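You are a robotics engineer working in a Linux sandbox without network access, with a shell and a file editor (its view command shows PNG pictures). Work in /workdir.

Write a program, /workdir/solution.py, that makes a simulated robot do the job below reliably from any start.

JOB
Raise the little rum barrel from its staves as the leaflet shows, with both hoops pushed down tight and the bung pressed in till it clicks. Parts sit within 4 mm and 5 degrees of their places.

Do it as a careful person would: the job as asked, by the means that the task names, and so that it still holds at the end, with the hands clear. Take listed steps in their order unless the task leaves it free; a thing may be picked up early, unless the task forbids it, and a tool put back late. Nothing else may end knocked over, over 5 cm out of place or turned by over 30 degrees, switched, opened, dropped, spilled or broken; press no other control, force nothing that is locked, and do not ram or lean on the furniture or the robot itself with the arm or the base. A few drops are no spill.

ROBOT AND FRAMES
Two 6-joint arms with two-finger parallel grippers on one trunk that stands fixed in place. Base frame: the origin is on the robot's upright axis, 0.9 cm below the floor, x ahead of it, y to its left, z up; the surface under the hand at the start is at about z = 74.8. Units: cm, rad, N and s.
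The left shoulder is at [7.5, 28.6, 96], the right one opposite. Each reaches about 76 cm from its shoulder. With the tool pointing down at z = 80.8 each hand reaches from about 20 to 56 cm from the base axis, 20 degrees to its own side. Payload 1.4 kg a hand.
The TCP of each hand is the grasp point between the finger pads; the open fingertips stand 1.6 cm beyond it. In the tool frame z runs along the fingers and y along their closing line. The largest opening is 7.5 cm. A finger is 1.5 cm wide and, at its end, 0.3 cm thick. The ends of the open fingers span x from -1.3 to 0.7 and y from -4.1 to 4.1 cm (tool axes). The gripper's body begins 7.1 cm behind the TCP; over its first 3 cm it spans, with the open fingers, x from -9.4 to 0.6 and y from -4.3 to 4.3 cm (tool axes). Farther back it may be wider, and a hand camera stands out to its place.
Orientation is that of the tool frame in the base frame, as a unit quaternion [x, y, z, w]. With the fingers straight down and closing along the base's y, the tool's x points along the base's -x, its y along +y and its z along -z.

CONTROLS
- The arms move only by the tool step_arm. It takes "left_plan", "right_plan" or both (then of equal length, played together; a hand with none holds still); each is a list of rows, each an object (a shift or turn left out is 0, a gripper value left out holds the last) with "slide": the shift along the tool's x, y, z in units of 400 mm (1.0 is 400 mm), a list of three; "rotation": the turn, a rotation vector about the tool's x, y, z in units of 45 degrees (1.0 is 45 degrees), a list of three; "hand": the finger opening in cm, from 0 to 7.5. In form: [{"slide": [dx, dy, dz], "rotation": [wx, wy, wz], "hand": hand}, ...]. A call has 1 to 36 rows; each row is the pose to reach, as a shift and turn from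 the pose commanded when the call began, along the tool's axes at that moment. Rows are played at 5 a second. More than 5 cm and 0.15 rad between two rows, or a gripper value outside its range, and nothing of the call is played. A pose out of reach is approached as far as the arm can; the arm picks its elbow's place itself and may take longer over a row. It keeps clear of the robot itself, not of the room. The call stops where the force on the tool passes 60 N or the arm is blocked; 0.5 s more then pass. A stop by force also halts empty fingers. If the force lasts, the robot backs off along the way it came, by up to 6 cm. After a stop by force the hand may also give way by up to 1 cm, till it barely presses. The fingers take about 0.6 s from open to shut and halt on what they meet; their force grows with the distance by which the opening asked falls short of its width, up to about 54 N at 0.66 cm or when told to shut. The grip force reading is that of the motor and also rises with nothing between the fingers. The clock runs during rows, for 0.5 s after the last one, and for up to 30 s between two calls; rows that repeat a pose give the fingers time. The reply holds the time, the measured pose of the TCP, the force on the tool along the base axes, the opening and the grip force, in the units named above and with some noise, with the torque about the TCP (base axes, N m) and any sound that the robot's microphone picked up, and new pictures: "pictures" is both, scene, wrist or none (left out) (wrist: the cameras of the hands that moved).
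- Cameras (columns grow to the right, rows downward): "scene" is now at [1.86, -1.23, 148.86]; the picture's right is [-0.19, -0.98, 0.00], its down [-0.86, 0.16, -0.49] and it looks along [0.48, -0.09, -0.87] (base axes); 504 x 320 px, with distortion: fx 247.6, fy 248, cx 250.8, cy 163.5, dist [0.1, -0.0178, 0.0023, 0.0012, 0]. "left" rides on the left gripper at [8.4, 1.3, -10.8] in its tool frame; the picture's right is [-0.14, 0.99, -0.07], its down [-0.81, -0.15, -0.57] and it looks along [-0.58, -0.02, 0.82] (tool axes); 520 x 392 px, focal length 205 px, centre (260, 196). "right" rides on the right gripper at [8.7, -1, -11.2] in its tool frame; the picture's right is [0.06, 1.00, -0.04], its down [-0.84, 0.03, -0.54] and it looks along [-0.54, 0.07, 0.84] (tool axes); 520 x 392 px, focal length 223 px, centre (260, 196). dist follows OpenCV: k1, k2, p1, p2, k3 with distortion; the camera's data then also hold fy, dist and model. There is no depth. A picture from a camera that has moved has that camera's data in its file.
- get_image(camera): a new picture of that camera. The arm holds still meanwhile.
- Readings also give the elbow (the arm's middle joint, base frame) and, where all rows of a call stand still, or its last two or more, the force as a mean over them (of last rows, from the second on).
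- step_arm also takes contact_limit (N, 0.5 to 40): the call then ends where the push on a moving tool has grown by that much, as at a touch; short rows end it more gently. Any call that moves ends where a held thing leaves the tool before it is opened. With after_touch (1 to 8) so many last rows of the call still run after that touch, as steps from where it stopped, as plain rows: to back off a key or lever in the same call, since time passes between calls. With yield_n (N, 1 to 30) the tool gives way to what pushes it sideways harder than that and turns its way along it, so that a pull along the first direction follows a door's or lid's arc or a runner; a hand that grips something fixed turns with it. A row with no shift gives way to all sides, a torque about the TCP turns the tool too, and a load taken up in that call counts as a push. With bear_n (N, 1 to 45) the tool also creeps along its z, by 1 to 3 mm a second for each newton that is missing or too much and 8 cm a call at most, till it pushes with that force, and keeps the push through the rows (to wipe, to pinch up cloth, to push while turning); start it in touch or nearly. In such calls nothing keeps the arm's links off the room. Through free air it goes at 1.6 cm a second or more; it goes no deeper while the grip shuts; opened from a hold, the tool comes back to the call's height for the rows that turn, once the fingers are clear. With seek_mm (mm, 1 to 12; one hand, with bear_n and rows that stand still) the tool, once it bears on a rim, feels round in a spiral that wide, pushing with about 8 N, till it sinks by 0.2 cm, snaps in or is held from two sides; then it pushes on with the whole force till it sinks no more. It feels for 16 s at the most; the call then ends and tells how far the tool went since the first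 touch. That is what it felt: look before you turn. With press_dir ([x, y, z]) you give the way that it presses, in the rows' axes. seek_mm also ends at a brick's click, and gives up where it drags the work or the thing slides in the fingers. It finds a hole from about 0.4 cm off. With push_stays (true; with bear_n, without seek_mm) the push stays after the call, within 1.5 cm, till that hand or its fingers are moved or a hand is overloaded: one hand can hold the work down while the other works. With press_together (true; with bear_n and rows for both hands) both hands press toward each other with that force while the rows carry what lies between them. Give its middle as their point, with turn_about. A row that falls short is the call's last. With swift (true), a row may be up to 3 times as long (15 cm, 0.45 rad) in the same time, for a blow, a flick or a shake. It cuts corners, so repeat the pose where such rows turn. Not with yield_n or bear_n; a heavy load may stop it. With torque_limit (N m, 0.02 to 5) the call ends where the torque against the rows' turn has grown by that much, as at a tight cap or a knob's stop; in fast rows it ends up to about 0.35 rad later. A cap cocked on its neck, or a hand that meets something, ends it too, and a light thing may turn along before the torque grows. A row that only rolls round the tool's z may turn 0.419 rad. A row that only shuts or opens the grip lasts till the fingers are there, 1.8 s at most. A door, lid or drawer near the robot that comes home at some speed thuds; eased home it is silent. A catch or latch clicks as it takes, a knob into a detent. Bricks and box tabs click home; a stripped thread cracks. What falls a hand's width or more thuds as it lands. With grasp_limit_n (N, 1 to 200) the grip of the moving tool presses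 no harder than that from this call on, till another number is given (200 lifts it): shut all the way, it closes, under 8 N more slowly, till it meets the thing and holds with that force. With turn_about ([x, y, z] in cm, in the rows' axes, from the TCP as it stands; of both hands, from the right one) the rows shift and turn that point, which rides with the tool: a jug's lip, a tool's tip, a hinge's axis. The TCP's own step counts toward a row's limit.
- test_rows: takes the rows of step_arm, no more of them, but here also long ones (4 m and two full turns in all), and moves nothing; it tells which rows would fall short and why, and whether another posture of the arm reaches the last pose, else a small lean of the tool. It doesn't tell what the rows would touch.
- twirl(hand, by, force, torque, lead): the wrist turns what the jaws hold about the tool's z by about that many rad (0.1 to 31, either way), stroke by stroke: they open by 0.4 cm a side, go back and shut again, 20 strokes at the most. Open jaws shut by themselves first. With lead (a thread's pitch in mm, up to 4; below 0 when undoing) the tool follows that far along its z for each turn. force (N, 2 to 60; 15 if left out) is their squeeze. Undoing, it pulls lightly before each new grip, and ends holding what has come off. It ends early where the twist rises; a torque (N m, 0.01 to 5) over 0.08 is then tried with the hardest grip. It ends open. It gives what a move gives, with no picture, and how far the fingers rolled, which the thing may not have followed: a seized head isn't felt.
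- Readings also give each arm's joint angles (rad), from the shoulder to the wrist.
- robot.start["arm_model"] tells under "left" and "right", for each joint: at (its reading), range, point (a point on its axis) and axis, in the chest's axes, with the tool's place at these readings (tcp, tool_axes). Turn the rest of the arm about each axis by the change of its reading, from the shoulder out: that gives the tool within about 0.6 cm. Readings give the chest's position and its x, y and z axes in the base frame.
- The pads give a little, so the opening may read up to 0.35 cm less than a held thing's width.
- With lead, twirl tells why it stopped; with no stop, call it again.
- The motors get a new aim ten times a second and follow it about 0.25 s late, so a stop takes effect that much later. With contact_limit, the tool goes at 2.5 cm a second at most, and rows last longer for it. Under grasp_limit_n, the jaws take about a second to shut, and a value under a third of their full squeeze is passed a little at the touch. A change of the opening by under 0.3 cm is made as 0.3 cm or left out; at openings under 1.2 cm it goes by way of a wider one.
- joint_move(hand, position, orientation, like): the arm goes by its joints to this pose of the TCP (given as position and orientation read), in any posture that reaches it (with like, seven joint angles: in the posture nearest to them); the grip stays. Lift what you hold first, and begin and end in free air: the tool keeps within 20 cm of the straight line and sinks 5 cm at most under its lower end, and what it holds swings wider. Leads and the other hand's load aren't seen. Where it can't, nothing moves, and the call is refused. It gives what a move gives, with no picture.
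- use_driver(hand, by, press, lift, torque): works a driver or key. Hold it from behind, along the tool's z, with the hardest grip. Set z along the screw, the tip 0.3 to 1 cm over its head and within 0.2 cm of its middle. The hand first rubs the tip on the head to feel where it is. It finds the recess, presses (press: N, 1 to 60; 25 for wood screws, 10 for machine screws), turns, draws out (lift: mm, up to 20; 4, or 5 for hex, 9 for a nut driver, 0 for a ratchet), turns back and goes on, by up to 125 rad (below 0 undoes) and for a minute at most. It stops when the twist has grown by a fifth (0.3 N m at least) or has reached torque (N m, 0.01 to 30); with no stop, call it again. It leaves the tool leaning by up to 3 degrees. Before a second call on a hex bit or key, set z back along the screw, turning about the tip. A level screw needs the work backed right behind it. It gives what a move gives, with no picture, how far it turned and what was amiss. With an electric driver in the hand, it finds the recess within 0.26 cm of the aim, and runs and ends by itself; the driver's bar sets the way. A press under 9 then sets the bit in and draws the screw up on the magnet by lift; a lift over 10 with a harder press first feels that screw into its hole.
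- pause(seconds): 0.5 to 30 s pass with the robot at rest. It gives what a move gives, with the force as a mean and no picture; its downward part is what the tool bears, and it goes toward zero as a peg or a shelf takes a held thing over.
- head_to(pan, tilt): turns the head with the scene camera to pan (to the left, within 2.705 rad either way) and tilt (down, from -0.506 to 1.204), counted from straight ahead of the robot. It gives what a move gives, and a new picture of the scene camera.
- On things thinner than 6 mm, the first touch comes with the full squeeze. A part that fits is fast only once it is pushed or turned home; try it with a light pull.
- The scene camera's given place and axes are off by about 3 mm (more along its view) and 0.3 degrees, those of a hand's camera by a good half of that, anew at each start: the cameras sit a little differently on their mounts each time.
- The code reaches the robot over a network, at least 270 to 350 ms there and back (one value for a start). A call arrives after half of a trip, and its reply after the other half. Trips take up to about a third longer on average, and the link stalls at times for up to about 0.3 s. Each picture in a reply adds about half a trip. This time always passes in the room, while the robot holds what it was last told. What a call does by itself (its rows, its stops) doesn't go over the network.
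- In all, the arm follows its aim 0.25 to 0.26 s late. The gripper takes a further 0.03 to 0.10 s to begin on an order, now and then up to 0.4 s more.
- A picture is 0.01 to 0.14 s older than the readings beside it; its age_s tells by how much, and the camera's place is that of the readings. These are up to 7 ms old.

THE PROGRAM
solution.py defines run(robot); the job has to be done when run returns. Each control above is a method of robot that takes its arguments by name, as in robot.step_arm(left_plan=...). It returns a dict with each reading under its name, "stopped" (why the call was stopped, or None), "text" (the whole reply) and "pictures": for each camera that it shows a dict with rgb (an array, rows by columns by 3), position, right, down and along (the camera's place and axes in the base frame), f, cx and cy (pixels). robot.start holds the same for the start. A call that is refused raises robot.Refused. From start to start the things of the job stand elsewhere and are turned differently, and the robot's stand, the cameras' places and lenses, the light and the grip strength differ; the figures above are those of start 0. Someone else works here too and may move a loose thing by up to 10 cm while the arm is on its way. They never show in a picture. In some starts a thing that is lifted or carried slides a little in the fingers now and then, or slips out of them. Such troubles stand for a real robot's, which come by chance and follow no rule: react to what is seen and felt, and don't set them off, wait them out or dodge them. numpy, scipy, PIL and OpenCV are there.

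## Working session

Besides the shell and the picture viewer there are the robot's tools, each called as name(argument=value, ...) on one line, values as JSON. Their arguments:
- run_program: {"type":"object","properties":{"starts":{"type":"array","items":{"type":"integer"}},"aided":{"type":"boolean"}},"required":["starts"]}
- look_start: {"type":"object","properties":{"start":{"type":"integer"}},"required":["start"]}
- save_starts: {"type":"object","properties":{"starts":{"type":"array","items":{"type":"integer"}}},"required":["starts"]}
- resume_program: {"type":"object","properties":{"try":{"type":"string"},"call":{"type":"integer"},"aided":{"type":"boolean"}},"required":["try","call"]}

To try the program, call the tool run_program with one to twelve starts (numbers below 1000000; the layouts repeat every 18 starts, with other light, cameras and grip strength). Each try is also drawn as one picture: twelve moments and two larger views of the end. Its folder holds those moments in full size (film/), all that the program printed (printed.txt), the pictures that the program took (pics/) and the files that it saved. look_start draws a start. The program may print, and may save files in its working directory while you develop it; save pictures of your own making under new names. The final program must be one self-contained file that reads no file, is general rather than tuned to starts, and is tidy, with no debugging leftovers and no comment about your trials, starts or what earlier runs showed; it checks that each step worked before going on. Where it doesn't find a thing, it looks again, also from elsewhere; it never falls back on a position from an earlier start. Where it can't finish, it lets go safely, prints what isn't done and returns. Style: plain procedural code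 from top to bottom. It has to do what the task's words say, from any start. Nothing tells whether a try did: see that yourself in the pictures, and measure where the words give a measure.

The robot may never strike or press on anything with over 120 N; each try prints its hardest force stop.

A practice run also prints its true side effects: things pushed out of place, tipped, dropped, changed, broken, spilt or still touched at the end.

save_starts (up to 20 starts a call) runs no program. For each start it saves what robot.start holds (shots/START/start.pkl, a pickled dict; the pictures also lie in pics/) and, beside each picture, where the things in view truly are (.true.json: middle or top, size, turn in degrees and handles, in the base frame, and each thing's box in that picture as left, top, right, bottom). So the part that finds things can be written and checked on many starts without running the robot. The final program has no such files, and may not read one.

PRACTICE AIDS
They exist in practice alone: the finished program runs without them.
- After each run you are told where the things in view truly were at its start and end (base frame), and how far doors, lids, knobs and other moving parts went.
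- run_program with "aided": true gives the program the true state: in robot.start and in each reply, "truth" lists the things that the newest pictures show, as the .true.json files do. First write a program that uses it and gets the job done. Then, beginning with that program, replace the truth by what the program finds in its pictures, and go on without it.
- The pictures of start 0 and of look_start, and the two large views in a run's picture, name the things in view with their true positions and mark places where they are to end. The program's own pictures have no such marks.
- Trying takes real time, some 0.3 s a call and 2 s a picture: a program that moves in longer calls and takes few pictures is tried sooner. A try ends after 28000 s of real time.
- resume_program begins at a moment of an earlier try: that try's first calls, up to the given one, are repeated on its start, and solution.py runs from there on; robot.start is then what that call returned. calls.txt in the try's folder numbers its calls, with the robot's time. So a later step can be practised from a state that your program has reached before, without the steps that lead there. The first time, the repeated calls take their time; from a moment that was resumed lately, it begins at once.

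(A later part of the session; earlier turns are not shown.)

run_program(starts=[91,93,95,99,105,106,97,100,92,94,102,98], aided=true)

```text
start 91: the program ran to its end; ended at 1300 s after 603 calls; force stops 0; side effects: none; picture: runs/046_start91/film.png
truly, at the start (base frame, cm): barrel foot middle [47.9, -2.4, 77.0], turned 85.0 degrees; tap stave middle [34.1, 29.2, 75.6], turned -176.0 degrees; oak stave middle [42.8, 31.2, 75.5], turned -143.0 degrees; oak stave middle [34.6, 9.5, 75.5], turned 62.0 degrees; oak stave middle [58.8, 8.1, 75.5], turned -93.0 degrees; oak stave middle [49.8, -18.8, 78.4], turned 36.0 degrees; oak stave middle [61.4, -7.6, 75.5], turned 135.0 degrees; oak stave middle [59.5, -32.3, 75.5], turned 124.0 degrees; oak stave middle [26.3, -13.1, 75.5], turned -96.0 degrees; wide hoop middle [57.0, 34.0, 75.2], turned 178.0 degrees; small hoop middle [42.8, -38.2, 75.1], turned -8.0 degrees; barrel head middle [31.1, -1.5, 75.5], turned 84.0 degrees; barrel bung middle [24.3, -25.1, 75.8], turned -61.0 degrees; stave block middle [53.8, 19.3, 76.0], turned -89.0 degrees; bung block middle [30.2, -32.8, 75.4], turned -125.0 degrees; stave block middle [47.0, -20.2, 76.0], turned -97.0 degrees
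truly, at the end (base frame, cm): barrel foot middle [38.5, 1.2, 77.0], turned 115.0 degrees; tap stave middle [45.5, 4.3, 85.0], turned 113.0 degrees; oak stave middle [42.8, 31.2, 75.5], turned -143.0 degrees; oak stave middle [42.1, 41.0, 75.5], turned 59.0 degrees; oak stave middle [40.6, 6.8, 85.1], turned 160.0 degrees; oak stave middle [36.0, 6.5, 85.1], turned -155.0 degrees; oak stave middle [54.3, -45.9, 75.5], turned 105.0 degrees; oak stave middle [59.5, -32.3, 75.5], turned 124.0 degrees; oak stave middle [31.1, -44.6, 75.5], turned -113.0 degrees; wide hoop middle [57.0, 34.0, 75.2], turned 178.0 degrees; small hoop middle [42.8, -38.2, 75.1], turned -8.0 degrees; barrel head middle [35.5, 17.1, 75.5], turned 3.0 degrees; barrel bung middle [24.3, -25.1, 75.8], turned -61.0 degrees; stave block middle [47.0, -20.2, 76.0], turned -97.0 degrees; bung block middle [30.2, -32.8, 75.4], turned -125.0 degrees; stave block middle [53.8, 19.3, 76.0], turned -89.0 degrees
Trouble: the foot is not where it was thought to be
Trouble: the head is not where it was thought to be
Trouble: out of the left arm's reach
Trouble: out of the left arm's reach
Trouble: out of the left arm's reach
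Trouble: out of the left arm's reach
Trouble: out of the left arm's reach
Trouble: out of the left arm's reach
Trouble: out of the left arm's reach
Trouble: out of the left arm's reach

start 93: the program ran to its end; ended at 2890 s after 1505 calls; force stops 0; side effects: none; picture: runs/046_start93/film.png
truly, at the start (base frame, cm): barrel foot middle [45.2, 3.3, 76.9], turned 6.0 degrees; tap stave middle [31.7, 22.2, 82.9], turned -89.0 degrees; oak stave middle [22.5, 21.7, 75.6], turned 93.0 degrees; oak stave middle [57.3, 33.4, 75.6], turned -56.0 degrees; oak stave middle [61.1, 18.7, 75.5], turned -4.0 degrees; oak stave middle [24.2, -2.4, 75.5], turned 29.0 degrees; oak stave middle [25.1, -13.2, 75.6], turned -149.0 degrees; oak stave middle [57.2, 7.5, 75.5], turned -171.0 degrees; oak stave middle [59.8, -7.7, 75.5], turned 160.0 degrees; wide hoop middle [50.0, -34.1, 75.3], turned 28.0 degrees; small hoop middle [36.1, 41.3, 75.1], turned -139.0 degrees; barrel head middle [25.2, 11.4, 75.6], turned -67.0 degrees; barrel bung middle [46.7, -20.2, 75.8], turned -70.0 degrees; stave block middle [43.2, -12.5, 75.9], turned -89.0 degrees; bung block middle [33.5, -29.3, 75.5], turned -59.0 degrees; stave block middle [42.3, 22.5, 75.9], turned -88.0 degrees
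truly, at the end (base frame, cm): barrel foot middle [41.6, 4.1, 76.9], turned 22.0 degrees; tap stave middle [44.3, -2.4, 84.6], turned 21.0 degrees; oak stave middle [43.8, 9.1, 84.6], turned 156.0 degrees; oak stave middle [39.7, 9.2, 84.6], turned -159.0 degrees; oak stave middle [39.5, -0.8, 84.6], turned -24.0 degrees; oak stave middle [46.6, 2.0, 84.6], turned 67.0 degrees; oak stave middle [46.7, 6.1, 84.6], turned 112.0 degrees; oak stave middle [36.7, 6.4, 84.6], turned -114.0 degrees; oak stave middle [36.6, 2.2, 84.6], turned -69.0 degrees; wide hoop middle [41.7, 4.2, 88.3], turned 28.0 degrees; small hoop middle [41.7, 4.2, 91.7], turned 137.0 degrees; barrel head middle [41.7, 4.2, 92.0], turned -24.0 degrees; barrel bung middle [41.7, 4.2, 93.2], turned -93.0 degrees; bung block middle [33.5, -29.3, 75.5], turned -59.0 degrees; stave block middle [42.4, 22.8, 75.9], turned -90.0 degrees; stave block middle [43.2, -12.5, 75.9], turned -89.0 degrees
Trouble: the foot is not where it was thought to be
Trouble: the oak stave slipped out of the right hand

start 95: the program ran to its end; ended at 1149 s after 610 calls; force stops 0; side effects: cask stave is still touched; picture: runs/046_start95/film.png
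truly, at the start (base frame, cm): barrel foot middle [44.3, -6.2, 76.8], turned -107.0 degrees; tap stave middle [35.7, 25.3, 75.9], turned -125.0 degrees; oak stave middle [55.4, 23.9, 75.4], turned -127.0 degrees; oak stave middle [76.3, 19.8, 75.4], turned 111.0 degrees; oak stave middle [54.9, 9.3, 75.4], turned -176.0 degrees; oak stave middle [22.2, -12.4, 75.5], turned -5.0 degrees; oak stave middle [51.8, -19.3, 75.4], turned -83.0 degrees; oak stave middle [57.8, -5.8, 75.4], turned 161.0 degrees; oak stave middle [54.5, -28.8, 75.4], turned 15.0 degrees; wide hoop middle [49.1, -52.0, 75.1], turned 34.0 degrees; small hoop middle [45.7, 35.0, 74.9], turned 108.0 degrees; barrel head middle [24.6, -2.6, 75.4], turned -52.0 degrees; barrel bung middle [22.8, -28.8, 75.7], turned -93.0 degrees; stave block middle [40.8, -26.9, 78.1], turned -142.0 degrees; bung block middle [20.6, -36.5, 75.3], turned -93.0 degrees; stave block middle [40.4, 9.0, 75.8], turned -93.0 degrees
truly, at the end (base frame, cm): barrel foot middle [44.3, -6.2, 76.8], turned -107.0 degrees; tap stave middle [37.0, -3.9, 84.8], turned -108.0 degrees; oak stave middle [55.4, 23.9, 75.4], turned -127.0 degrees; oak stave middle [22.8, -6.9, 85.4], turned 15.0 degrees; oak stave middle [54.8, 9.3, 75.4], turned -177.0 degrees; oak stave middle [22.2, -12.4, 75.5], turned -5.0 degrees; oak stave middle [42.7, -11.8, 84.9], turned -16.0 degrees; oak stave middle [39.1, -9.0, 84.9], turned -62.0 degrees; oak stave middle [31.2, -47.4, 75.4], turned -86.0 degrees; wide hoop middle [49.1, -52.0, 75.1], turned 34.0 degrees; small hoop middle [45.7, 35.0, 74.9], turned 108.0 degrees; barrel head middle [24.6, -2.6, 75.4], turned -52.0 degrees; barrel bung middle [22.8, -28.8, 75.7], turned -93.0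 degrees; stave block middle [40.4, 9.0, 75.8], turned -93.0 degrees; stave block middle [40.8, -26.9, 78.1], turned -142.0 degrees; bung block middle [20.6, -36.5, 75.3], turned -93.0 degrees
Trouble: no hand can bring the oak stave to its place
Trouble: the oak stave is not where it was thought to be
Trouble: the oak stave is not where it was thought to be
Trouble: the oak stave is not where it was thought to be
Trouble: out of the right arm's reach
Trouble: out of the right arm's reach
Trouble: out of the right arm's reach
Trouble: out of the right arm's reach
Trouble: out of the right arm's reach

start 99: the program ran to its end; ended at 2888 s after 1574 calls; force stops 0; side effects: none; picture: runs/046_start99/film.png
truly, at the start (base frame, cm): barrel foot middle [54.7, 9.7, 77.2], turned -175.0 degrees; tap stave middle [25.2, 33.3, 77.5], turned -37.0 degrees; oak stave middle [64.6, 42.9, 75.8], turned -85.0 degrees; oak stave middle [39.5, 35.2, 75.8], turned 90.0 degrees; oak stave middle [39.5, 39.1, 76.3], turned -60.0 degrees; oak stave middle [44.4, -12.3, 76.0], turned 96.0 degrees; oak stave middle [31.6, -6.9, 75.9], turned -56.0 degrees; oak stave middle [55.3, -16.9, 76.0], turned 70.0 degrees; oak stave middle [47.7, -26.6, 76.1], turned 83.0 degrees; wide hoop middle [41.6, 51.5, 75.6], turned -130.0 degrees; small hoop middle [58.2, -27.2, 75.4], turned -77.0 degrees; barrel head middle [34.1, 11.0, 75.9], turned -24.0 degrees; barrel bung middle [36.4, 0.9, 76.1], turned 105.0 degrees; stave block middle [45.3, 29.5, 78.4], turned -80.0 degrees; bung block middle [40.9, -18.5, 75.8], turned -81.0 degrees; stave block middle [53.1, -5.9, 76.2], turned -109.0 degrees
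truly, at the end (base frame, cm): barrel foot middle [40.4, 12.1, 77.2], turned -125.0 degrees; tap stave middle [34.8, 16.1, 84.7], turned -125.0 degrees; oak stave middle [41.3, 6.8, 84.8], turned 10.0 degrees; oak stave middle [39.6, 17.3, 84.7], turned -171.0 degrees; oak stave middle [37.4, 7.7, 84.7], turned -35.0 degrees; oak stave middle [45.7, 13.0, 84.7], turned 99.0 degrees; oak stave middle [35.2, 11.2, 84.7], turned -80.0 degrees; oak stave middle [43.5, 16.4, 84.7], turned 144.0 degrees; oak stave middle [44.8, 9.0, 84.7], turned 55.0 degrees; wide hoop middle [40.4, 12.0, 88.3], turned -145.0 degrees; small hoop middle [40.5, 12.1, 91.8], turned -66.0 degrees; barrel head middle [40.5, 12.1, 92.1], turned -125.0 degrees; barrel bung middle [40.5, 12.1, 93.3], turned 51.0 degrees; stave block middle [45.3, 29.5, 78.4], turned -80.0 degrees; bung block middle [40.9, -18.5, 75.8], turned -81.0 degrees
Trouble: the right hand missed its grip on the oak stave
Trouble: the left hand stayed 1.9 cm off its aim

start 105: the program ran to its end; ended at 455 s after 201 calls; force stops 0; side effects: none; picture: runs/046_start105/film.png
truly, at the start (base frame, cm): barrel foot middle [41.9, -1.6, 77.1], turned -103.0 degrees; tap stave middle [27.7, 27.1, 75.7], turned 148.0 degrees; oak stave middle [58.6, 0.5, 75.7], turned 178.0 degrees; oak stave middle [24.4, 10.5, 75.7], turned 77.0 degrees; oak stave middle [52.4, 25.6, 75.7], turned 76.0 degrees; oak stave middle [47.9, -28.5, 75.7], turned -61.0 degrees; oak stave middle [28.5, -41.9, 75.7], turned 41.0 degrees; oak stave middle [28.8, -12.8, 75.7], turned -95.0 degrees; oak stave middle [56.8, -28.1, 76.1], turned -179.0 degrees; wide hoop middle [47.8, -40.3, 75.4], turned -76.0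 degrees; small hoop middle [42.5, 43.4, 75.3], turned 172.0 degrees; barrel head middle [27.3, -2.0, 75.7], turned -84.0 degrees; barrel bung middle [21.9, -15.8, 75.9], turned -93.0 degrees; bung block middle [35.4, -35.9, 75.6], turned -67.0 degrees; stave block middle [41.5, 20.3, 76.1], turned -111.0 degrees; stave block middle [45.1, -19.2, 76.1], turned -45.0 degrees
truly, at the end (base frame, cm): barrel foot middle [42.2, -1.8, 77.1], turned -30.0 degrees; tap stave middle [38.4, -8.0, 84.6], turned -31.0 degrees; oak stave middle [58.6, 0.5, 75.7], turned 178.0 degrees; oak stave middle [24.4, 10.5, 75.7], turned 77.0 degrees; oak stave middle [52.4, 25.6, 75.7], turned 76.0 degrees; oak stave middle [47.9, -28.5, 75.7], turned -61.0 degrees; oak stave middle [28.5, -41.9, 75.7], turned 41.0 degrees; oak stave middle [28.8, -12.8, 75.7], turned -95.0 degrees; oak stave middle [56.8, -28.1, 76.1], turned -179.0 degrees; wide hoop middle [47.8, -40.3, 75.4], turned -76.0 degrees; small hoop middle [42.5, 43.4, 75.3], turned 172.0 degrees; barrel head middle [27.3, -2.0, 75.7], turned -84.0 degrees; barrel bung middle [21.9, -15.8, 75.9], turned -93.0 degrees; stave block middle [45.1, -19.2, 76.1], turned -45.0 degrees; stave block middle [41.5, 20.3, 76.1], turned -111.0 degrees; bung block middle [35.4, -35.9, 75.6], turned -67.0 degrees
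Trouble: the foot's rivets were not to be seen
Trouble: out of the right arm's reach
Trouble: out of the right arm's reach
Trouble: out of the right arm's reach
Trouble: out of the right arm's reach
Trouble: out of the right arm's reach
Trouble: out of the right arm's reach
Trouble: out of the right arm's reach
Trouble: out of the right arm's reach

start 106: the program ran to its end; ended at 2694 s after 1455 calls; force stops 0; side effects: none; picture: runs/046_start106/film.png
truly, at the start (base frame, cm): barrel foot middle [41.5, 0.1, 76.3], turned -100.0 degrees; tap stave middle [26.1, 12.5, 76.5], turned -150.0 degrees; oak stave middle [22.3, 28.3, 74.9], turned -104.0 degrees; oak stave middle [42.3, 17.7, 82.4], turned -66.0 degrees; oak stave middle [55.3, 11.5, 74.9], turned 159.0 degrees; oak stave middle [58.5, -22.7, 75.0], turned 12.0 degrees; oak stave middle [60.4, -5.9, 74.9], turned -16.0 degrees; oak stave middle [45.5, -16.5, 82.4], turned -89.0 degrees; oak stave middle [58.9, -15.3, 76.5], turned -90.0 degrees; wide hoop middle [53.1, -40.0, 74.7], turned -55.0 degrees; small hoop middle [40.3, 36.4, 74.5], turned 64.0 degrees; barrel head middle [23.8, -6.4, 75.0], turned -33.0 degrees; barrel bung middle [26.8, -24.7, 75.2], turned 11.0 degrees; bung block middle [28.5, -35.8, 74.9], turned -121.0 degrees; stave block middle [43.5, -16.5, 75.3], turned -88.0 degrees; stave block middle [40.4, 16.9, 75.3], turned -66.0 degrees
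truly, at the end (base frame, cm): barrel foot middle [41.5, 0.1, 76.3], turned -100.0 degrees; tap stave middle [34.5, 1.4, 83.9], turned -100.0 degrees; oak stave middle [44.5, -4.4, 83.9], turned 34.0 degrees; oak stave middle [37.0, -3.0, 83.9], turned -55.0 degrees; oak stave middle [45.9, 3.0, 83.9], turned 124.0 degrees; oak stave middle [42.5, 5.3, 83.9], turned 169.0 degrees; oak stave middle [38.4, 4.5, 83.9], turned -146.0 degrees; oak stave middle [40.4, -5.2, 83.9], turned -11.0 degrees; oak stave middle [46.7, -1.0, 83.9], turned 79.0 degrees; wide hoop middle [41.4, 0.0, 87.7], turned -22.0 degrees; small hoop middle [41.4, 0.0, 91.2], turned -73.0 degrees; barrel head middle [41.5, 0.0, 91.3], turned -100.0 degrees; barrel bung middle [41.5, 0.0, 92.7], turned -64.0 degrees; bung block middle [28.5, -35.8, 74.9], turned -121.0 degrees; stave block middle [40.4, 16.9, 75.3], turned -66.0 degrees; stave block middle [43.9, -16.5, 75.3], turned -88.0 degrees
Trouble: no hand could take the oak stave as it lay
Trouble: no hand could take the oak stave as it lay

start 97: the program ran to its end; ended at 4026 s after 1966 calls; force stops 0; side effects: none; picture: runs/046_start97/film.png
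truly, at the start (base frame, cm): barrel foot middle [50.9, -13.5, 77.0], turned -105.0 degrees; tap stave middle [40.0, 11.1, 77.3], turned -66.0 degrees; oak stave middle [68.2, 7.9, 75.8], turned 26.0 degrees; oak stave middle [31.8, -0.8, 75.7], turned -99.0 degrees; oak stave middle [62.1, 14.0, 75.7], turned 118.0 degrees; oak stave middle [65.7, -23.1, 75.7], turned 3.0 degrees; oak stave middle [35.5, -26.4, 75.7], turned 133.0 degrees; oak stave middle [63.3, -39.0, 75.7], turned 109.0 degrees; oak stave middle [26.4, -36.2, 75.7], turned 68.0 degrees; wide hoop middle [44.7, 23.2, 75.4], turned -154.0 degrees; small hoop middle [52.8, -52.1, 75.3], turned 111.0 degrees; barrel head middle [33.6, -11.2, 75.7], turned 124.0 degrees; barrel bung middle [36.8, -40.0, 76.0], turned 110.0 degrees; stave block middle [48.1, -33.5, 76.1], turned -94.0 degrees; bung block middle [31.0, -45.2, 75.6], turned -60.0 degrees; stave block middle [50.2, 1.3, 76.1], turned -94.0 degrees
truly, at the end (base frame, cm): barrel foot middle [43.2, -11.9, 77.0], turned -71.0 degrees; tap stave middle [36.8, -14.2, 84.3], turned -70.0 degrees; oak stave middle [48.0, -10.1, 84.3], turned 110.0 degrees; oak stave middle [41.0, -16.5, 84.3], turned -25.0 degrees; oak stave middle [45.4, -7.2, 84.3], turned 154.0 degrees; oak stave middle [38.5, -9.7, 84.3], turned -115.0 degrees; oak stave middle [44.9, -16.7, 84.3], turned 20.0 degrees; oak stave middle [41.4, -7.0, 84.3], turned -160.0 degrees; oak stave middle [47.9, -14.0, 84.3], turned 65.0 degrees; wide hoop middle [43.2, -11.9, 87.8], turned 68.0 degrees; small hoop middle [43.1, -11.8, 91.2], turned 155.0 degrees; barrel head middle [43.2, -11.8, 91.4], turned -25.0 degrees; barrel bung middle [43.2, -11.8, 92.6], turned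 81.0 degrees; bung block middle [31.0, -45.2, 75.6], turned -60.0 degrees; stave block middle [48.1, -33.5, 76.1], turned -94.0 degrees
Trouble: out of the right arm's reach
Trouble: the oak stave is not where it was thought to be
Trouble: no hand could take the oak stave as it lay
Trouble: the wide hoop is not where it was thought to be
Trouble: no oak stave was found
Trouble: no oak stave was found
Trouble: no oak stave was found
Trouble: no oak stave was found
refused it found no way there; nothing moved
refused it found no way there; nothing moved

start 100: the program ran to its end; ended at 2318 s after 1281 calls; force stops 0; side effects: none; picture: runs/046_start100/film.png
truly, at the start (base frame, cm): barrel foot middle [49.9, -12.1, 76.8], turned -97.0 degrees; tap stave middle [30.1, 3.4, 77.1], turned 13.0 degrees; oak stave middle [63.6, -4.0, 75.4], turned -153.0 degrees; oak stave middle [65.3, 4.7, 75.4], turned -160.0 degrees; oak stave middle [42.0, 17.9, 75.4], turned -146.0 degrees; oak stave middle [26.3, -32.2, 75.4], turned 80.0 degrees; oak stave middle [61.9, -38.7, 75.4], turned 145.0 degrees; oak stave middle [59.5, -32.6, 75.4], turned -49.0 degrees; oak stave middle [33.2, -50.3, 75.4], turned -65.0 degrees; wide hoop middle [49.6, -43.4, 75.1], turned 90.0 degrees; small hoop middle [54.2, 20.8, 75.0], turned 177.0 degrees; barrel head middle [30.1, -13.8, 75.4], turned -13.0 degrees; barrel bung middle [29.8, -38.9, 75.7], turned 146.0 degrees; stave block middle [47.2, 3.6, 75.8], turned -90.0 degrees; bung block middle [35.2, -42.2, 75.3], turned -94.0 degrees; stave block middle [46.8, -28.0, 75.8], turned 99.0 degrees
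truly, at the end (base frame, cm): barrel foot middle [43.6, -10.0, 76.8], turned -64.0 degrees; tap stave middle [37.3, -13.0, 84.4], turned -64.0 degrees; oak stave middle [41.9, -15.0, 84.5], turned -20.0 degrees; oak stave middle [48.5, -7.6, 84.4], turned 116.0 degrees; oak stave middle [46.1, -14.8, 84.4], turned 26.0 degrees; oak stave middle [48.8, -11.7, 84.4], turned 71.0 degrees; oak stave middle [41.3, -5.1, 84.4], turned -155.0 degrees; oak stave middle [38.6, -8.2, 84.4], turned -109.0 degrees; oak stave middle [45.4, -4.9, 84.4], turned 161.0 degrees; wide hoop middle [43.7, -9.9, 88.2], turned 164.0 degrees; small hoop middle [43.7, -9.9, 91.7], turned -163.0 degrees; barrel head middle [43.7, -9.9, 91.9], turned 161.0 degrees; barrel bung middle [43.7, -9.9, 93.1], turned -127.0 degrees; bung block middle [35.2, -42.2, 75.3], turned -94.0 degrees; stave block middle [46.8, -28.0, 75.8], turned 99.0 degrees

start 92: the program ran to its end; ended at 4405 s after 2305 calls; force stops 1, the hardest at 75 N; side effects: none; picture: runs/046_start92/film.png
truly, at the start (base frame, cm): barrel foot middle [52.7, 2.7, 76.2], turned -92.0 degrees; tap stave middle [42.2, 2.2, 76.3], turned -175.0 degrees; oak stave middle [66.5, 14.0, 74.8], turned 43.0 degrees; oak stave middle [30.0, 18.9, 74.8], turned -31.0 degrees; oak stave middle [36.7, 31.4, 74.8], turned -93.0 degrees; oak stave middle [35.0, -36.1, 74.8], turned 16.0 degrees; oak stave middle [46.7, -39.7, 74.8], turned 165.0 degrees; oak stave middle [69.2, 3.8, 74.8], turned 44.0 degrees; oak stave middle [40.3, -14.7, 74.8], turned 179.0 degrees; wide hoop middle [69.7, -31.4, 74.5], turned -42.0 degrees; small hoop middle [56.7, 38.5, 74.3], turned 178.0 degrees; barrel head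 middle [37.4, 0.4, 74.8], turned -55.0 degrees; barrel bung middle [31.4, -12.3, 75.0], turned -174.0 degrees; bung block middle [42.6, -29.4, 76.6], turned -110.0 degrees; stave block middle [56.9, -13.0, 75.2], turned -55.0 degrees; stave block middle [48.5, 20.8, 77.4], turned -80.0 degrees
truly, at the end (base frame, cm): barrel foot middle [37.5, 4.0, 76.2], turned -144.0 degrees; tap stave middle [33.2, 9.8, 84.0], turned -143.0 degrees; oak stave middle [42.9, 3.2, 84.0], turned 81.0 degrees; oak stave middle [32.0, 4.8, 84.0], turned -98.0 degrees; oak stave middle [40.8, -0.4, 84.0], turned 37.0 degrees; oak stave middle [36.7, -1.5, 84.0], turned -8.0 degrees; oak stave middle [33.1, 0.7, 84.0], turned -53.0 degrees; oak stave middle [38.3, 9.4, 84.0], turned 172.0 degrees; oak stave middle [41.9, 7.2, 84.0], turned 126.0 degrees; wide hoop middle [37.5, 3.9, 87.9], turned 0.0 degrees; small hoop middle [37.5, 3.9, 91.3], turned 104.0 degrees; barrel head middle [37.5, 3.9, 91.6], turned -9.0 degrees; barrel bung middle [37.5, 3.9, 92.8], turned 118.0 degrees; bung block middle [42.6, -29.4, 76.6], turned -110.0 degrees; stave block middle [48.5, 20.8, 77.4], turned -80.0 degrees
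Trouble: the oak stave slipped out of the right hand
Trouble: the bung did not click home
Trouble: the bung did not click home
Trouble: the bung did not click home
refused it found no way there; nothing moved
Trouble: the left arm was stopped: stopped in row 30 (left hand): the arm was blocked (hand on something outside); the commanded pose is now the measured one
refused it found no way there; nothing moved
Trouble: the left arm was stopped: stopped in row 17 (left hand): the force on the tool passed its limit at 75 N (the readings are from after the stop); the commanded pose is now the measured one
Trouble: the bung did not click home

start 94: the program ran to its end; ended at 3379 s after 1771 calls; force stops 0; side effects: none; picture: runs/046_start94/film.png
truly, at the start (base frame, cm): barrel foot middle [43.8, 11.3, 76.3], turned -67.0 degrees; tap stave middle [26.8, 27.4, 76.8], turned -145.0 degrees; oak stave middle [58.1, 32.6, 75.0], turned -166.0 degrees; oak stave middle [47.2, 37.2, 75.0], turned 71.0 degrees; oak stave middle [33.5, 33.5, 75.2], turned 111.0 degrees; oak stave middle [25.9, -10.1, 75.0], turned 95.0 degrees; oak stave middle [64.2, -9.4, 75.0], turned -28.0 degrees; oak stave middle [55.1, -16.9, 75.0], turned 59.0 degrees; oak stave middle [60.6, 5.1, 75.0], turned -87.0 degrees; wide hoop middle [47.3, 55.5, 74.7], turned 83.0 degrees; small hoop middle [63.7, -29.0, 74.6], turned -114.0 degrees; barrel head middle [28.7, 9.4, 75.0], turned 103.0 degrees; barrel bung middle [44.5, -21.1, 75.2], turned -138.0 degrees; stave block middle [41.8, 27.4, 77.4], turned -82.0 degrees; bung block middle [36.3, -18.7, 74.9], turned -71.0 degrees; stave block middle [46.9, -7.1, 77.4], turned -81.0 degrees
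truly, at the end (base frame, cm): barrel foot middle [43.6, 4.7, 76.3], turned 9.0 degrees; tap stave middle [44.6, -1.9, 83.5], turned 8.0 degrees; oak stave middle [43.0, 9.8, 83.5], turned -172.0 degrees; oak stave middle [38.6, 4.0, 83.5], turned -82.0 degrees; oak stave middle [40.6, 0.6, 83.5], turned -37.0 degrees; oak stave middle [46.7, 8.7, 83.5], turned 143.0 degrees; oak stave middle [39.5, 7.8, 83.5], turned -127.0 degrees; oak stave middle [48.7, 5.4, 83.5], turned 98.0 degrees; oak stave middle [47.7, 1.6, 83.5], turned 53.0 degrees; wide hoop middle [43.6, 4.7, 87.1], turned 33.0 degrees; small hoop middle [43.6, 4.7, 90.3], turned -76.0 degrees; barrel head middle [43.7, 4.7, 90.5], turned -172.0 degrees; barrel bung middle [43.7, 4.7, 91.7], turned -158.0 degrees; stave block middle [41.8, 27.4, 77.4], turned -82.0 degrees; bung block middle [36.3, -18.7, 74.9], turned -71.0 degrees
Trouble: out of the right arm's reach
Trouble: the foot is not where it was thought to be
Trouble: the foot's rivets were not to be seen
Trouble: the left hand stayed 1.0 cm off its aim
Trouble: the left hand stayed 0.9 cm off its aim
Trouble: the left arm was stopped: stopped in row 30 (left hand): the arm was blocked (hand on something outside); the commanded pose is now the measured one
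Trouble: the left arm was stopped: stopped in row 30 (left hand): the arm was blocked (hand on something outside); the commanded pose is now the measured one

start 102: the program ran to its end; ended at 2634 s after 1426 calls; force stops 1, the hardest at 60 N; side effects: none; picture: runs/046_start102/film.png
truly, at the start (base frame, cm): barrel foot middle [51.2, -8.7, 77.3], turned -99.0 degrees; tap stave middle [67.4, 13.6, 77.6], turned -2.0 degrees; oak stave middle [50.5, 27.2, 76.0], turned -2.0 degrees; oak stave middle [39.5, 20.7, 76.0], turned 160.0 degrees; oak stave middle [58.8, 1.5, 77.3], turned -20.0 degrees; oak stave middle [30.8, -16.8, 76.0], turned -61.0 degrees; oak stave middle [58.2, -31.4, 76.0], turned 139.0 degrees; oak stave middle [63.3, -13.9, 76.0], turned 164.0 degrees; oak stave middle [43.0, -31.8, 76.0], turned 78.0 degrees; wide hoop middle [67.3, 32.7, 75.7], turned -108.0 degrees; small hoop middle [42.4, -42.4, 75.6], turned 82.0 degrees; barrel head middle [34.0, -1.5, 76.0], turned 0.0 degrees; barrel bung middle [22.8, -30.4, 76.2], turned -156.0 degrees; stave block middle [44.7, -24.4, 76.4], turned -104.0 degrees; bung block middle [26.8, -36.7, 77.7], turned -116.0 degrees; stave block middle [53.6, 11.0, 78.4], turned -97.0 degrees
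truly, at the end (base frame, cm): barrel foot middle [38.2, 0.0, 77.3], turned -48.0 degrees; tap stave middle [33.2, -4.4, 84.5], turned -49.0 degrees; oak stave middle [43.3, -0.3, 84.5], turned 87.0 degrees; oak stave middle [41.6, -3.8, 84.5], turned 42.0 degrees; oak stave middle [37.9, -5.1, 84.5], turned -4.0 degrees; oak stave middle [34.9, 3.8, 84.5], turned -138.0 degrees; oak stave middle [38.5, 5.1, 84.5], turned 177.0 degrees; oak stave middle [33.1, 0.3, 84.5], turned -94.0 degrees; oak stave middle [42.0, 3.4, 84.5], turned 132.0 degrees; wide hoop middle [38.2, 0.0, 88.1], turned 153.0 degrees; small hoop middle [38.2, 0.0, 91.2], turned 178.0 degrees; barrel head middle [38.2, 0.0, 91.5], turned 87.0 degrees; barrel bung middle [38.2, 0.0, 92.7], turned -28.0 degrees; bung block middle [26.8, -36.7, 77.7], turned -116.0 degrees; stave block middle [44.7, -24.4, 76.4], turned -104.0 degrees
Trouble: the left hand missed its grip on the oak stave
Trouble: no hand could take the tap stave as it lay
Trouble: the right arm was stopped: stopped in row 9 (right hand): the force on the tool passed its limit at 60 N (the readings are from after the stop); the commanded pose is now the measured one

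start 98: the program ran to its end; ended at 4173 s after 2005 calls; force stops 0; side effects: none; picture: runs/046_start98/film.png
truly, at the start (base frame, cm): barrel foot middle [48.6, 11.8, 77.1], turned -74.0 degrees; tap stave middle [61.0, 29.7, 77.7], turned 7.0 degrees; oak stave middle [32.3, 17.5, 75.7], turned 25.0 degrees; oak stave middle [34.4, 38.5, 75.7], turned -80.0 degrees; oak stave middle [36.5, 32.2, 75.7], turned 90.0 degrees; oak stave middle [56.0, -15.7, 75.7], turned 102.0 degrees; oak stave middle [35.9, -8.5, 75.7], turned 130.0 degrees; oak stave middle [69.3, 16.1, 75.7], turned 172.0 degrees; oak stave middle [66.8, 2.6, 75.7], turned 110.0 degrees; wide hoop middle [45.8, 49.3, 75.5], turned -147.0 degrees; small hoop middle [72.1, -25.3, 75.3], turned -133.0 degrees; barrel head middle [34.0, 3.3, 75.7], turned 54.0 degrees; stave block middle [47.5, 26.1, 76.1], turned -79.0 degrees; bung block middle [47.6, -23.9, 75.6], turned -135.0 degrees; stave block middle [55.2, -7.1, 78.2], turned -77.0 degrees
truly, at the end (base frame, cm): barrel foot middle [39.3, 0.4, 77.1], turned -126.0 degrees; tap stave middle [33.8, 4.4, 84.5], turned -126.0 degrees; oak stave middle [36.2, -3.8, 84.5], turned -36.0 degrees; oak stave middle [40.1, -4.8, 84.5], turned 9.0 degrees; oak stave middle [43.6, -2.7, 84.5], turned 53.0 degrees; oak stave middle [34.2, -0.4, 84.5], turned -82.0 degrees; oak stave middle [42.5, 4.5, 84.5], turned 144.0 degrees; oak stave middle [38.6, 5.5, 84.5], turned -172.0 degrees; oak stave middle [44.5, 1.1, 84.5], turned 99.0 degrees; wide hoop middle [39.3, 0.3, 88.0], turned 78.0 degrees; small hoop middle [39.3, 0.3, 91.4], turned -50.0 degrees; barrel head middle [39.4, 0.3, 91.7], turned 98.0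 degrees; barrel bung middle [36.0, 0.8, 93.1], turned 156.0 degrees; stave block middle [47.5, 26.1, 76.1], turned -79.0 degrees; bung block middle [47.6, -23.9, 75.6], turned -135.0 degrees
Trouble: the left hand missed its grip on the oak stave
Trouble: the left hand missed its grip on the oak stave
Trouble: the left hand missed its grip on the oak stave
Trouble: the bung is not where it was thought to be
Trouble: no bung was found
Trouble: no bung was found
Trouble: no bung was found
Trouble: no bung was found
Trouble: no bung was found
Trouble: no bung was found
Trouble: no bung was found
```

```bash
cd /workdir && for s in 91 95 105 97 94; do echo == $s; grep -n "TROUBLE" runs/046_start$s/log.txt | cut -c1-220 | head -12; done
```

```text
== 91
128:135 TROUBLE the foot is not where it was thought to be 6 ['attempt', 'ready_foot', 'find_rivets', 'band_view', 'confirm', 'give_up_on']
194:229 TROUBLE the head is not where it was thought to be 11 ['attempt', 'ready_foot', 'place_foot', 'move_part', 'set_down', 'fetch', 'pick_up', 'take', 'approach', 'confirm', 'give_up_on']
562:603 TROUBLE out of the left arm's reach 4 ['attempt', 'recover', 'withdraw', 'glide']
564:603 TROUBLE out of the left arm's reach 4 ['attempt', 'recover', 'withdraw', 'glide']
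566:603 TROUBLE out of the left arm's reach 4 ['attempt', 'recover', 'withdraw', 'glide']
568:603 TROUBLE out of the left arm's reach 4 ['attempt', 'recover', 'withdraw', 'glide']
570:603 TROUBLE out of the left arm's reach 4 ['attempt', 'recover', 'withdraw', 'glide']
572:603 TROUBLE out of the left arm's reach 4 ['attempt', 'recover', 'withdraw', 'glide']
574:603 TROUBLE out of the left arm's reach 4 ['attempt', 'recover', 'withdraw', 'glide']
576:603 TROUBLE out of the left arm's reach 4 ['attempt', 'recover', 'withdraw', 'glide']
== 95
322:322 TROUBLE no hand can bring the oak stave to its place 4 ['attempt', 'raise_stave', 'bring', 'fetch']
564:550 TROUBLE the oak stave is not where it was thought to be 7 ['attempt', 'raise_stave', 'bring', 'fetch', 'pass_on', 'confirm', 'give_up_on']
576:560 TROUBLE the oak stave is not where it was thought to be 7 ['attempt', 'raise_stave', 'bring', 'fetch', 'pass_on', 'confirm', 'give_up_on']
600:594 TROUBLE the oak stave is not where it was thought to be 7 ['attempt', 'raise_stave', 'bring', 'fetch', 'pass_on', 'confirm', 'give_up_on']
618:610 TROUBLE out of the right arm's reach 8 ['attempt', 'recover', 'lay_aside', 'set_down', 'fetch', 'pass_on', 'steer', 'glide']
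620:610 TROUBLE out of the right arm's reach 4 ['attempt', 'recover', 'withdraw', 'glide']
622:610 TROUBLE out of the right arm's reach 4 ['attempt', 'recover', 'withdraw', 'glide']
624:610 TROUBLE out of the right arm's reach 4 ['attempt', 'recover', 'withdraw', 'glide']
626:610 TROUBLE out of the right arm's reach 4 ['attempt', 'recover', 'withdraw', 'glide']
== 105
56:88 TROUBLE the foot's rivets were not to be seen 3 ['attempt', 'ready_foot', 'find_rivets']
180:201 TROUBLE out of the right arm's reach 4 ['attempt', 'recover', 'withdraw', 'glide']
182:201 TROUBLE out of the right arm's reach 4 ['attempt', 'recover', 'withdraw', 'glide']
184:201 TROUBLE out of the right arm's reach 4 ['attempt', 'recover', 'withdraw', 'glide']
186:201 TROUBLE out of the right arm's reach 4 ['attempt', 'recover', 'withdraw', 'glide']
188:201 TROUBLE out of the right arm's reach 4 ['attempt', 'recover', 'withdraw', 'glide']
190:201 TROUBLE out of the right arm's reach 4 ['attempt', 'recover', 'withdraw', 'glide']
192:201 TROUBLE out of the right arm's reach 4 ['attempt', 'recover', 'withdraw', 'glide']
194:201 TROUBLE out of the right arm's reach 4 ['attempt', 'recover', 'withdraw', 'glide']
== 97
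473:468 TROUBLE out of the right arm's reach 9 ['attempt', 'raise_stave', 'bring', 'fetch', 'pick_up', 'take', 'approach', 'steer', 'glide']
775:750 TROUBLE the oak stave is not where it was thought to be 9 ['attempt', 'raise_stave', 'bring', 'fetch', 'pick_up', 'take', 'approach', 'confirm', 'give_up_on']
850:899 TROUBLE no hand could take the oak stave as it lay 4 ['attempt', 'raise_stave', 'bring', 'fetch']
1052:1113 TROUBLE the wide hoop is not where it was thought to be 5 ['attempt', 'fit_hoop', 'find_on_barrel', 'confirm', 'give_up_on']
1113:1251 TROUBLE no oak stave was found 2 ['attempt', 'recover']
1142:1317 TROUBLE no oak stave was found 2 ['attempt', 'recover']
1171:1383 TROUBLE no oak stave was found 2 ['attempt', 'recover']
1199:1446 TROUBLE no oak stave was found 2 ['attempt', 'recover']
== 94
38:63 TROUBLE out of the right arm's reach 9 ['attempt', 'ready_foot', 'gather_parts', 'move_part', 'set_down', 'fetch', 'pass_on', 'steer', 'glide']
89:108 TROUBLE the foot is not where it was thought to be 6 ['attempt', 'ready_foot', 'find_rivets', 'band_view', 'confirm', 'give_up_on']
174:231 TROUBLE the foot's rivets were not to be seen 3 ['attempt', 'ready_foot', 'find_rivets']
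227:279 TROUBLE the left hand stayed 1.0 cm off its aim 8 ['attempt', 'raise_stave', 'bring', 'fetch', 'pick_up', 'take', 'approach', 'steer']
551:579 TROUBLE the left hand stayed 0.9 cm off its aim 8 ['attempt', 'raise_stave', 'bring', 'fetch', 'pick_up', 'take', 'approach', 'steer']
1832:1691 TROUBLE the left arm was stopped: stopped in row 30 (left hand): the arm was blocked (hand on something outside); the commanded pose is now the measured one 5 ['attempt', 'fit_bung', 'press', 'push_down', 'play
1874:1723 TROUBLE the left arm was stopped: stopped in row 30 (left hand): the arm was blocked (hand on something outside); the commanded pose is now the measured one 5 ['attempt', 'fit_bung', 'press', 'push_down', 'play
```

```bash
cd /workdir && awk '$1>=120 && $1<=201' runs/046_start105/log.txt | cut -c1-190 | head -90
```

```text
120     look l foot 83/259 stav 84/134 oak  94/41 oak  58/40
120 rivets 10.42 0.00
120 rivets off by [-0.5]
120 SNAP step stave 1 real 361 s, clock 319, cpu 41, size 0.991
121      . l [ 34.04  42.34 106.03] op 0.00 F [2 1 2] e [ 25  31 -14 -15 -31 -59]
122      . l [ 32.67  42.96 106.49] op 0.00 F [3 1 4] e [-2 -2 -3  5  3 -4]
123 placing [0.63 1.2 ]
123 take tap stave [27.55 27.38 76.64] left costs [9.3 9.3] grip [-0.32  0.   -3.39] [1. 0. 0.] 6.78
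124      . l [25.19 27.11 82.37] op 6.78 F [-1  1  2] e [-4  5  4 -5  0 -3]
126     look l tap  80/116 oak  91/24 stav 96/78 foot 82/85 oak  92/28
127      . l [25.35 25.68 79.61] op 6.78 F [-1  0  2] e [ 3  8  2 -1  1  7]
128     look l tap  80/90 oak  91/25 stav 97/69 foot 86/46 oak  79/25
128   steer left miss 0.34 [0.22 0.16 0.21] [-0.23  0.35 -0.44] [0.04 0.03 0.03]
129      . l [25.64 25.81 79.8 ] op 6.78 F [ 0  0 -2] e [ 3  3 -5  2  1 -2]
130     look l tap  79/94 oak  90/22 stav 96/73 foot 81/59 oak  80/21
130   steer left miss 0.21 [-0.06 -0.18 -0.07] [ 0.17 -0.21  0.4 ] [0.04 0.03 0.03]
131      . l [25.65 24.94 77.82] op 6.78 F [0 1 0] e [ 3  9  0 -6  2  8]
132     look l tap  80/75 oak  90/24 stav 96/100 foot 83/21 oak  81/26
132   steer left miss 0.16 [0.04 0.07 0.14] [-0.31  0.09 -0.4 ] [0.04 0.03 0.03]
133      . l [25.68 24.96 78.  ] op 6.78 F [ 0  0 -2] e [ 3 -1  0 -1  1  0]
134     look l tap  83/80 oak  91/24 stav 96/101 foot 78/30
134   steer left miss 0.05 [ 0.02 -0.05 -0.  ] [ 0.05 -0.06  0.34] [0.04 0.03 0.03]
135      . l [25.68 24.96 78.02] op 4.75 F [ 0  0 -1] e [ 3 -1 -1  0  1 -1]
136      . l [25.78 24.94 84.02] op 4.75 F [ 0  1 -2] e [ 2 -4  4 -9 -1  6]
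137   inspect 1 0.91 0.91 [ 0.02  0.03  0.   -0.03  0.1   0.06]
137     look l *tap  90/37 oak  94/37 stav 97/81 foot 78/158 oak  92/27
137   study t 42 1.2/-5.2
137 SNAP held real 389 s, clock 352, cpu 46, size 0.991
137 pass left [ 0.07  0.24  2.18  0.35  1.01 -1.14] [-1.   -0.63  6.43] [ 0.15  0.69 -0.71]
138      . l [41.98 21.84 86.54] op 4.75 F [1 0 1] e [-14 -35 -21  17 -32  40]
139      . l [41.42 22.06 84.71] op 4.75 F [0 1 0] e [-5  1  0  3 -3 -2]
141      . r [39.18 11.08 93.17] op 3.80 F [2 1 2] e [ 1  0  2  5 -4  4]
144   inspect 18 0.78 0.78 [ 0.01  0.01 -0.01 -0.03  0.04 -0.02]
144     look lr *tap  78/106 stav 95/128 oak  94/82 foot 87/114 oak  87/70
144   study t 62 2.0/-6.2
145      . r [40.41 12.37 92.01] op 3.80 F [-2 -2  0] e [1 4 3 0 2 2]
147     look lr *tap  78/108 stav 95/129 oak  93/85 foot 91/94 oak  87/70
147   steer right miss 0.35 [ 0.27 -0.19  0.11] [0.34 0.4  0.09] [0.03 0.02 0.12]
148      . r [42.2  14.45 91.04] op 3.80 F [-2 -4  0] e [ 0  1 -2  5  0  2]
150     look lr *tap  77/105 stav 97/126 oak  95/78 foot 90/43 oak  87/70
150   steer right miss 0.08 [-0.07  0.04  0.02] [0.09 0.22 0.18] [0.03 0.02 0.12]
151      . r [42.28 14.47 91.08] op 1.49 F [-3 -3  1] e [ 0  1 -6  9  2  3]
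152      . l [41.33 21.94 84.55] op 6.84 F [-2  1  1] e [ 0  1  6 -5  0 -4]
153      . l [39.85 24.59 88.47] op 6.84 F [ 1 -1 -2] e [ 2 -5  7 -5 -1  3]
155   inspect 1 0.89 0.89 [-0.01  0.   -0.01  0.07  0.   -0.02]
155     look lr *tap  83/175 stav 96/125 oak  94/72 oak  89/88 oak  90/58
155   study t 86 2.8/-7.2
155 SNAP held real 427 s, clock 385, cpu 47, size 0.991
156      . l [ 32.71  42.93 106.36] op 6.84 F [ 1 -1  0] e [ 0 -3  5 -5  0 -1]
158      . r [38.41 -7.2  95.46] op 1.48 F [-1 -2 -2] e [ 1  4 -5  6  0  1]
160      . l [52.67  5.46 88.99] op 6.84 F [-9  0  1] e [ -50 -119   85  -17   99 -140]
161      . l [52.53  2.52 87.02] op 6.84 F [3 0 1] e [  1 -15  13 -21   0  14]
164     look lr *tap  87/128 foot 81/333 oak  95/120 stav 87/202 head 89/57
164   study t 95 2.8/-8.2
164 SNAP over real 460 s, clock 413, cpu 49, size 0.991
165      . r [38.38 -7.11 94.52] op 1.48 F [2 5 1] e [ 2  4 -4  4 -3 -5]
167     look lr *tap  85/132 foot 81/330 oak  95/126 stav 88/211 head 90/57
167   steer right miss 0.34 [ 0.04 -0.3  -0.13] [-0.13 -0.35  0.39] [ 0.02 -0.03  0.01]
168      . r [38.66 -7.29 94.44] op 1.48 F [-1  0 -1] e [-1  7 -4 -1  1 -1]
170     look lr *tap  86/132 foot 82/326 oak  95/124 stav 89/210 head 90/57
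170   steer right miss 0.17 [ 0.    0.11 -0.14] [ 0.    0.02 -0.01] [ 0.01 -0.03  0.04]
171      . r [38.91 -6.97 94.4 ] op 1.48 F [-2 -5 -1] e [-2 -4  4  7  0  2]
173     look lr *tap  87/133 foot 81/316 oak  95/126 stav 88/205 head 89/57
173   steer right miss 0.40 [0.35 0.16 0.1 ] [-0.05 -0.02 -0.33] [ 0.02  0.1  -0.  ]
174      . r [38.92 -6.69 94.19] op 1.48 F [-2 -4 -2] e [-2 -2  6 -1  0  2]
176     look lr *tap  86/134 foot 80/314 oak  95/126 stav 88/208 head 90/58
176   steer right miss 0.15 [ 0.09  0.05 -0.1 ] [-0.   -0.1  -0.15] [ 0.02  0.1  -0.  ]
177      . r [38.92 -6.62 94.36] op 1.48 F [0 2 0] e [-1 -3  2  3  1 -1]
179     look lr *tap  87/133 foot 80/315 oak  95/126 stav 88/206 head 91/58
179   steer right miss 0.10 [ 0.09 -0.04  0.03] [-0.11 -0.12  0.01] [ 0.02  0.1  -0.  ]
180      . r [39.09 -6.22 92.67] op 1.48 F [2 0 1] e [ 1  5 -6  8  3 10]
182     look lr *tap  89/127 foot 82/328 oak  93/130 stav 88/213 head 90/58
182   steer right miss 0.15 [-0.13 -0.05 -0.04] [ 0.09 -0.01 -0.21] [ 0.02  0.1  -0.  ]
183      . r [38.97 -6.34 92.4 ] op 1.48 F [ 0 -1 -2] e [-3  2  9 -5  1 -3]
185     look lr *tap  87/127 foot 81/334 oak  93/130 stav 88/215 head 90/58
185   steer right miss 0.37 [ 0.13 -0.11 -0.32] [-0.08 -0.3   0.37] [0.05 0.09 0.09]
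186      . r [38.99 -6.34 92.62] op 1.48 F [-3 -5 -1] e [ 0  0  6 -2  1 -3]
188     look lr *tap  89/129 foot 82/328 oak  93/130 stav 87/212 head 90/58
188   steer right miss 0.08 [-0.03 -0.07  0.02] [ 0.   -0.13  0.07] [0.05 0.09 0.09]
189      . r [39.18 -6.19 91.68] op 1.48 F [-1 -2  0] e [  5   9 -10  11   3   4]
191     look lr *tap  86/126 foot 80/330 oak  93/130 stav 88/217 head 90/58
191   steer right miss 0.05 [ 0.03 -0.03 -0.01] [-0.11 -0.33 -0.02] [0.05 0.09 0.09]
192      . r [39.17 -5.87 91.  ] op 1.48 F [-3 -5 -1] e [ 2 -3  0  7  0  5]
194     look lr *tap  85/125 foot 82/337 oak  88/131 stav 87/221 head 90/58
194   steer right miss 0.24 [ 0.   -0.11  0.21] [-0.13  0.08 -0.16] [0.07 0.07 0.05]
195      . r [39.2  -5.9  91.03] op 2.18 F [-2 -4  0] e [ 3 -3  0  8  2  9]
196      . r [37.38 -4.29 93.76] op 2.18 F [-1 -5 -2] e [ 0 -1 -7 10  2  5]
198     look lr foot 81/358 oak  93/136 tap  81/172 stav 82/221 head 90/58
198 seated 0 [ 0.12  1.52 -0.32  0.19 -0.11  0.01] 0.82
198 SNAP step stave 2 real 497 s, clock 442, cpu 50, size 0.990
```

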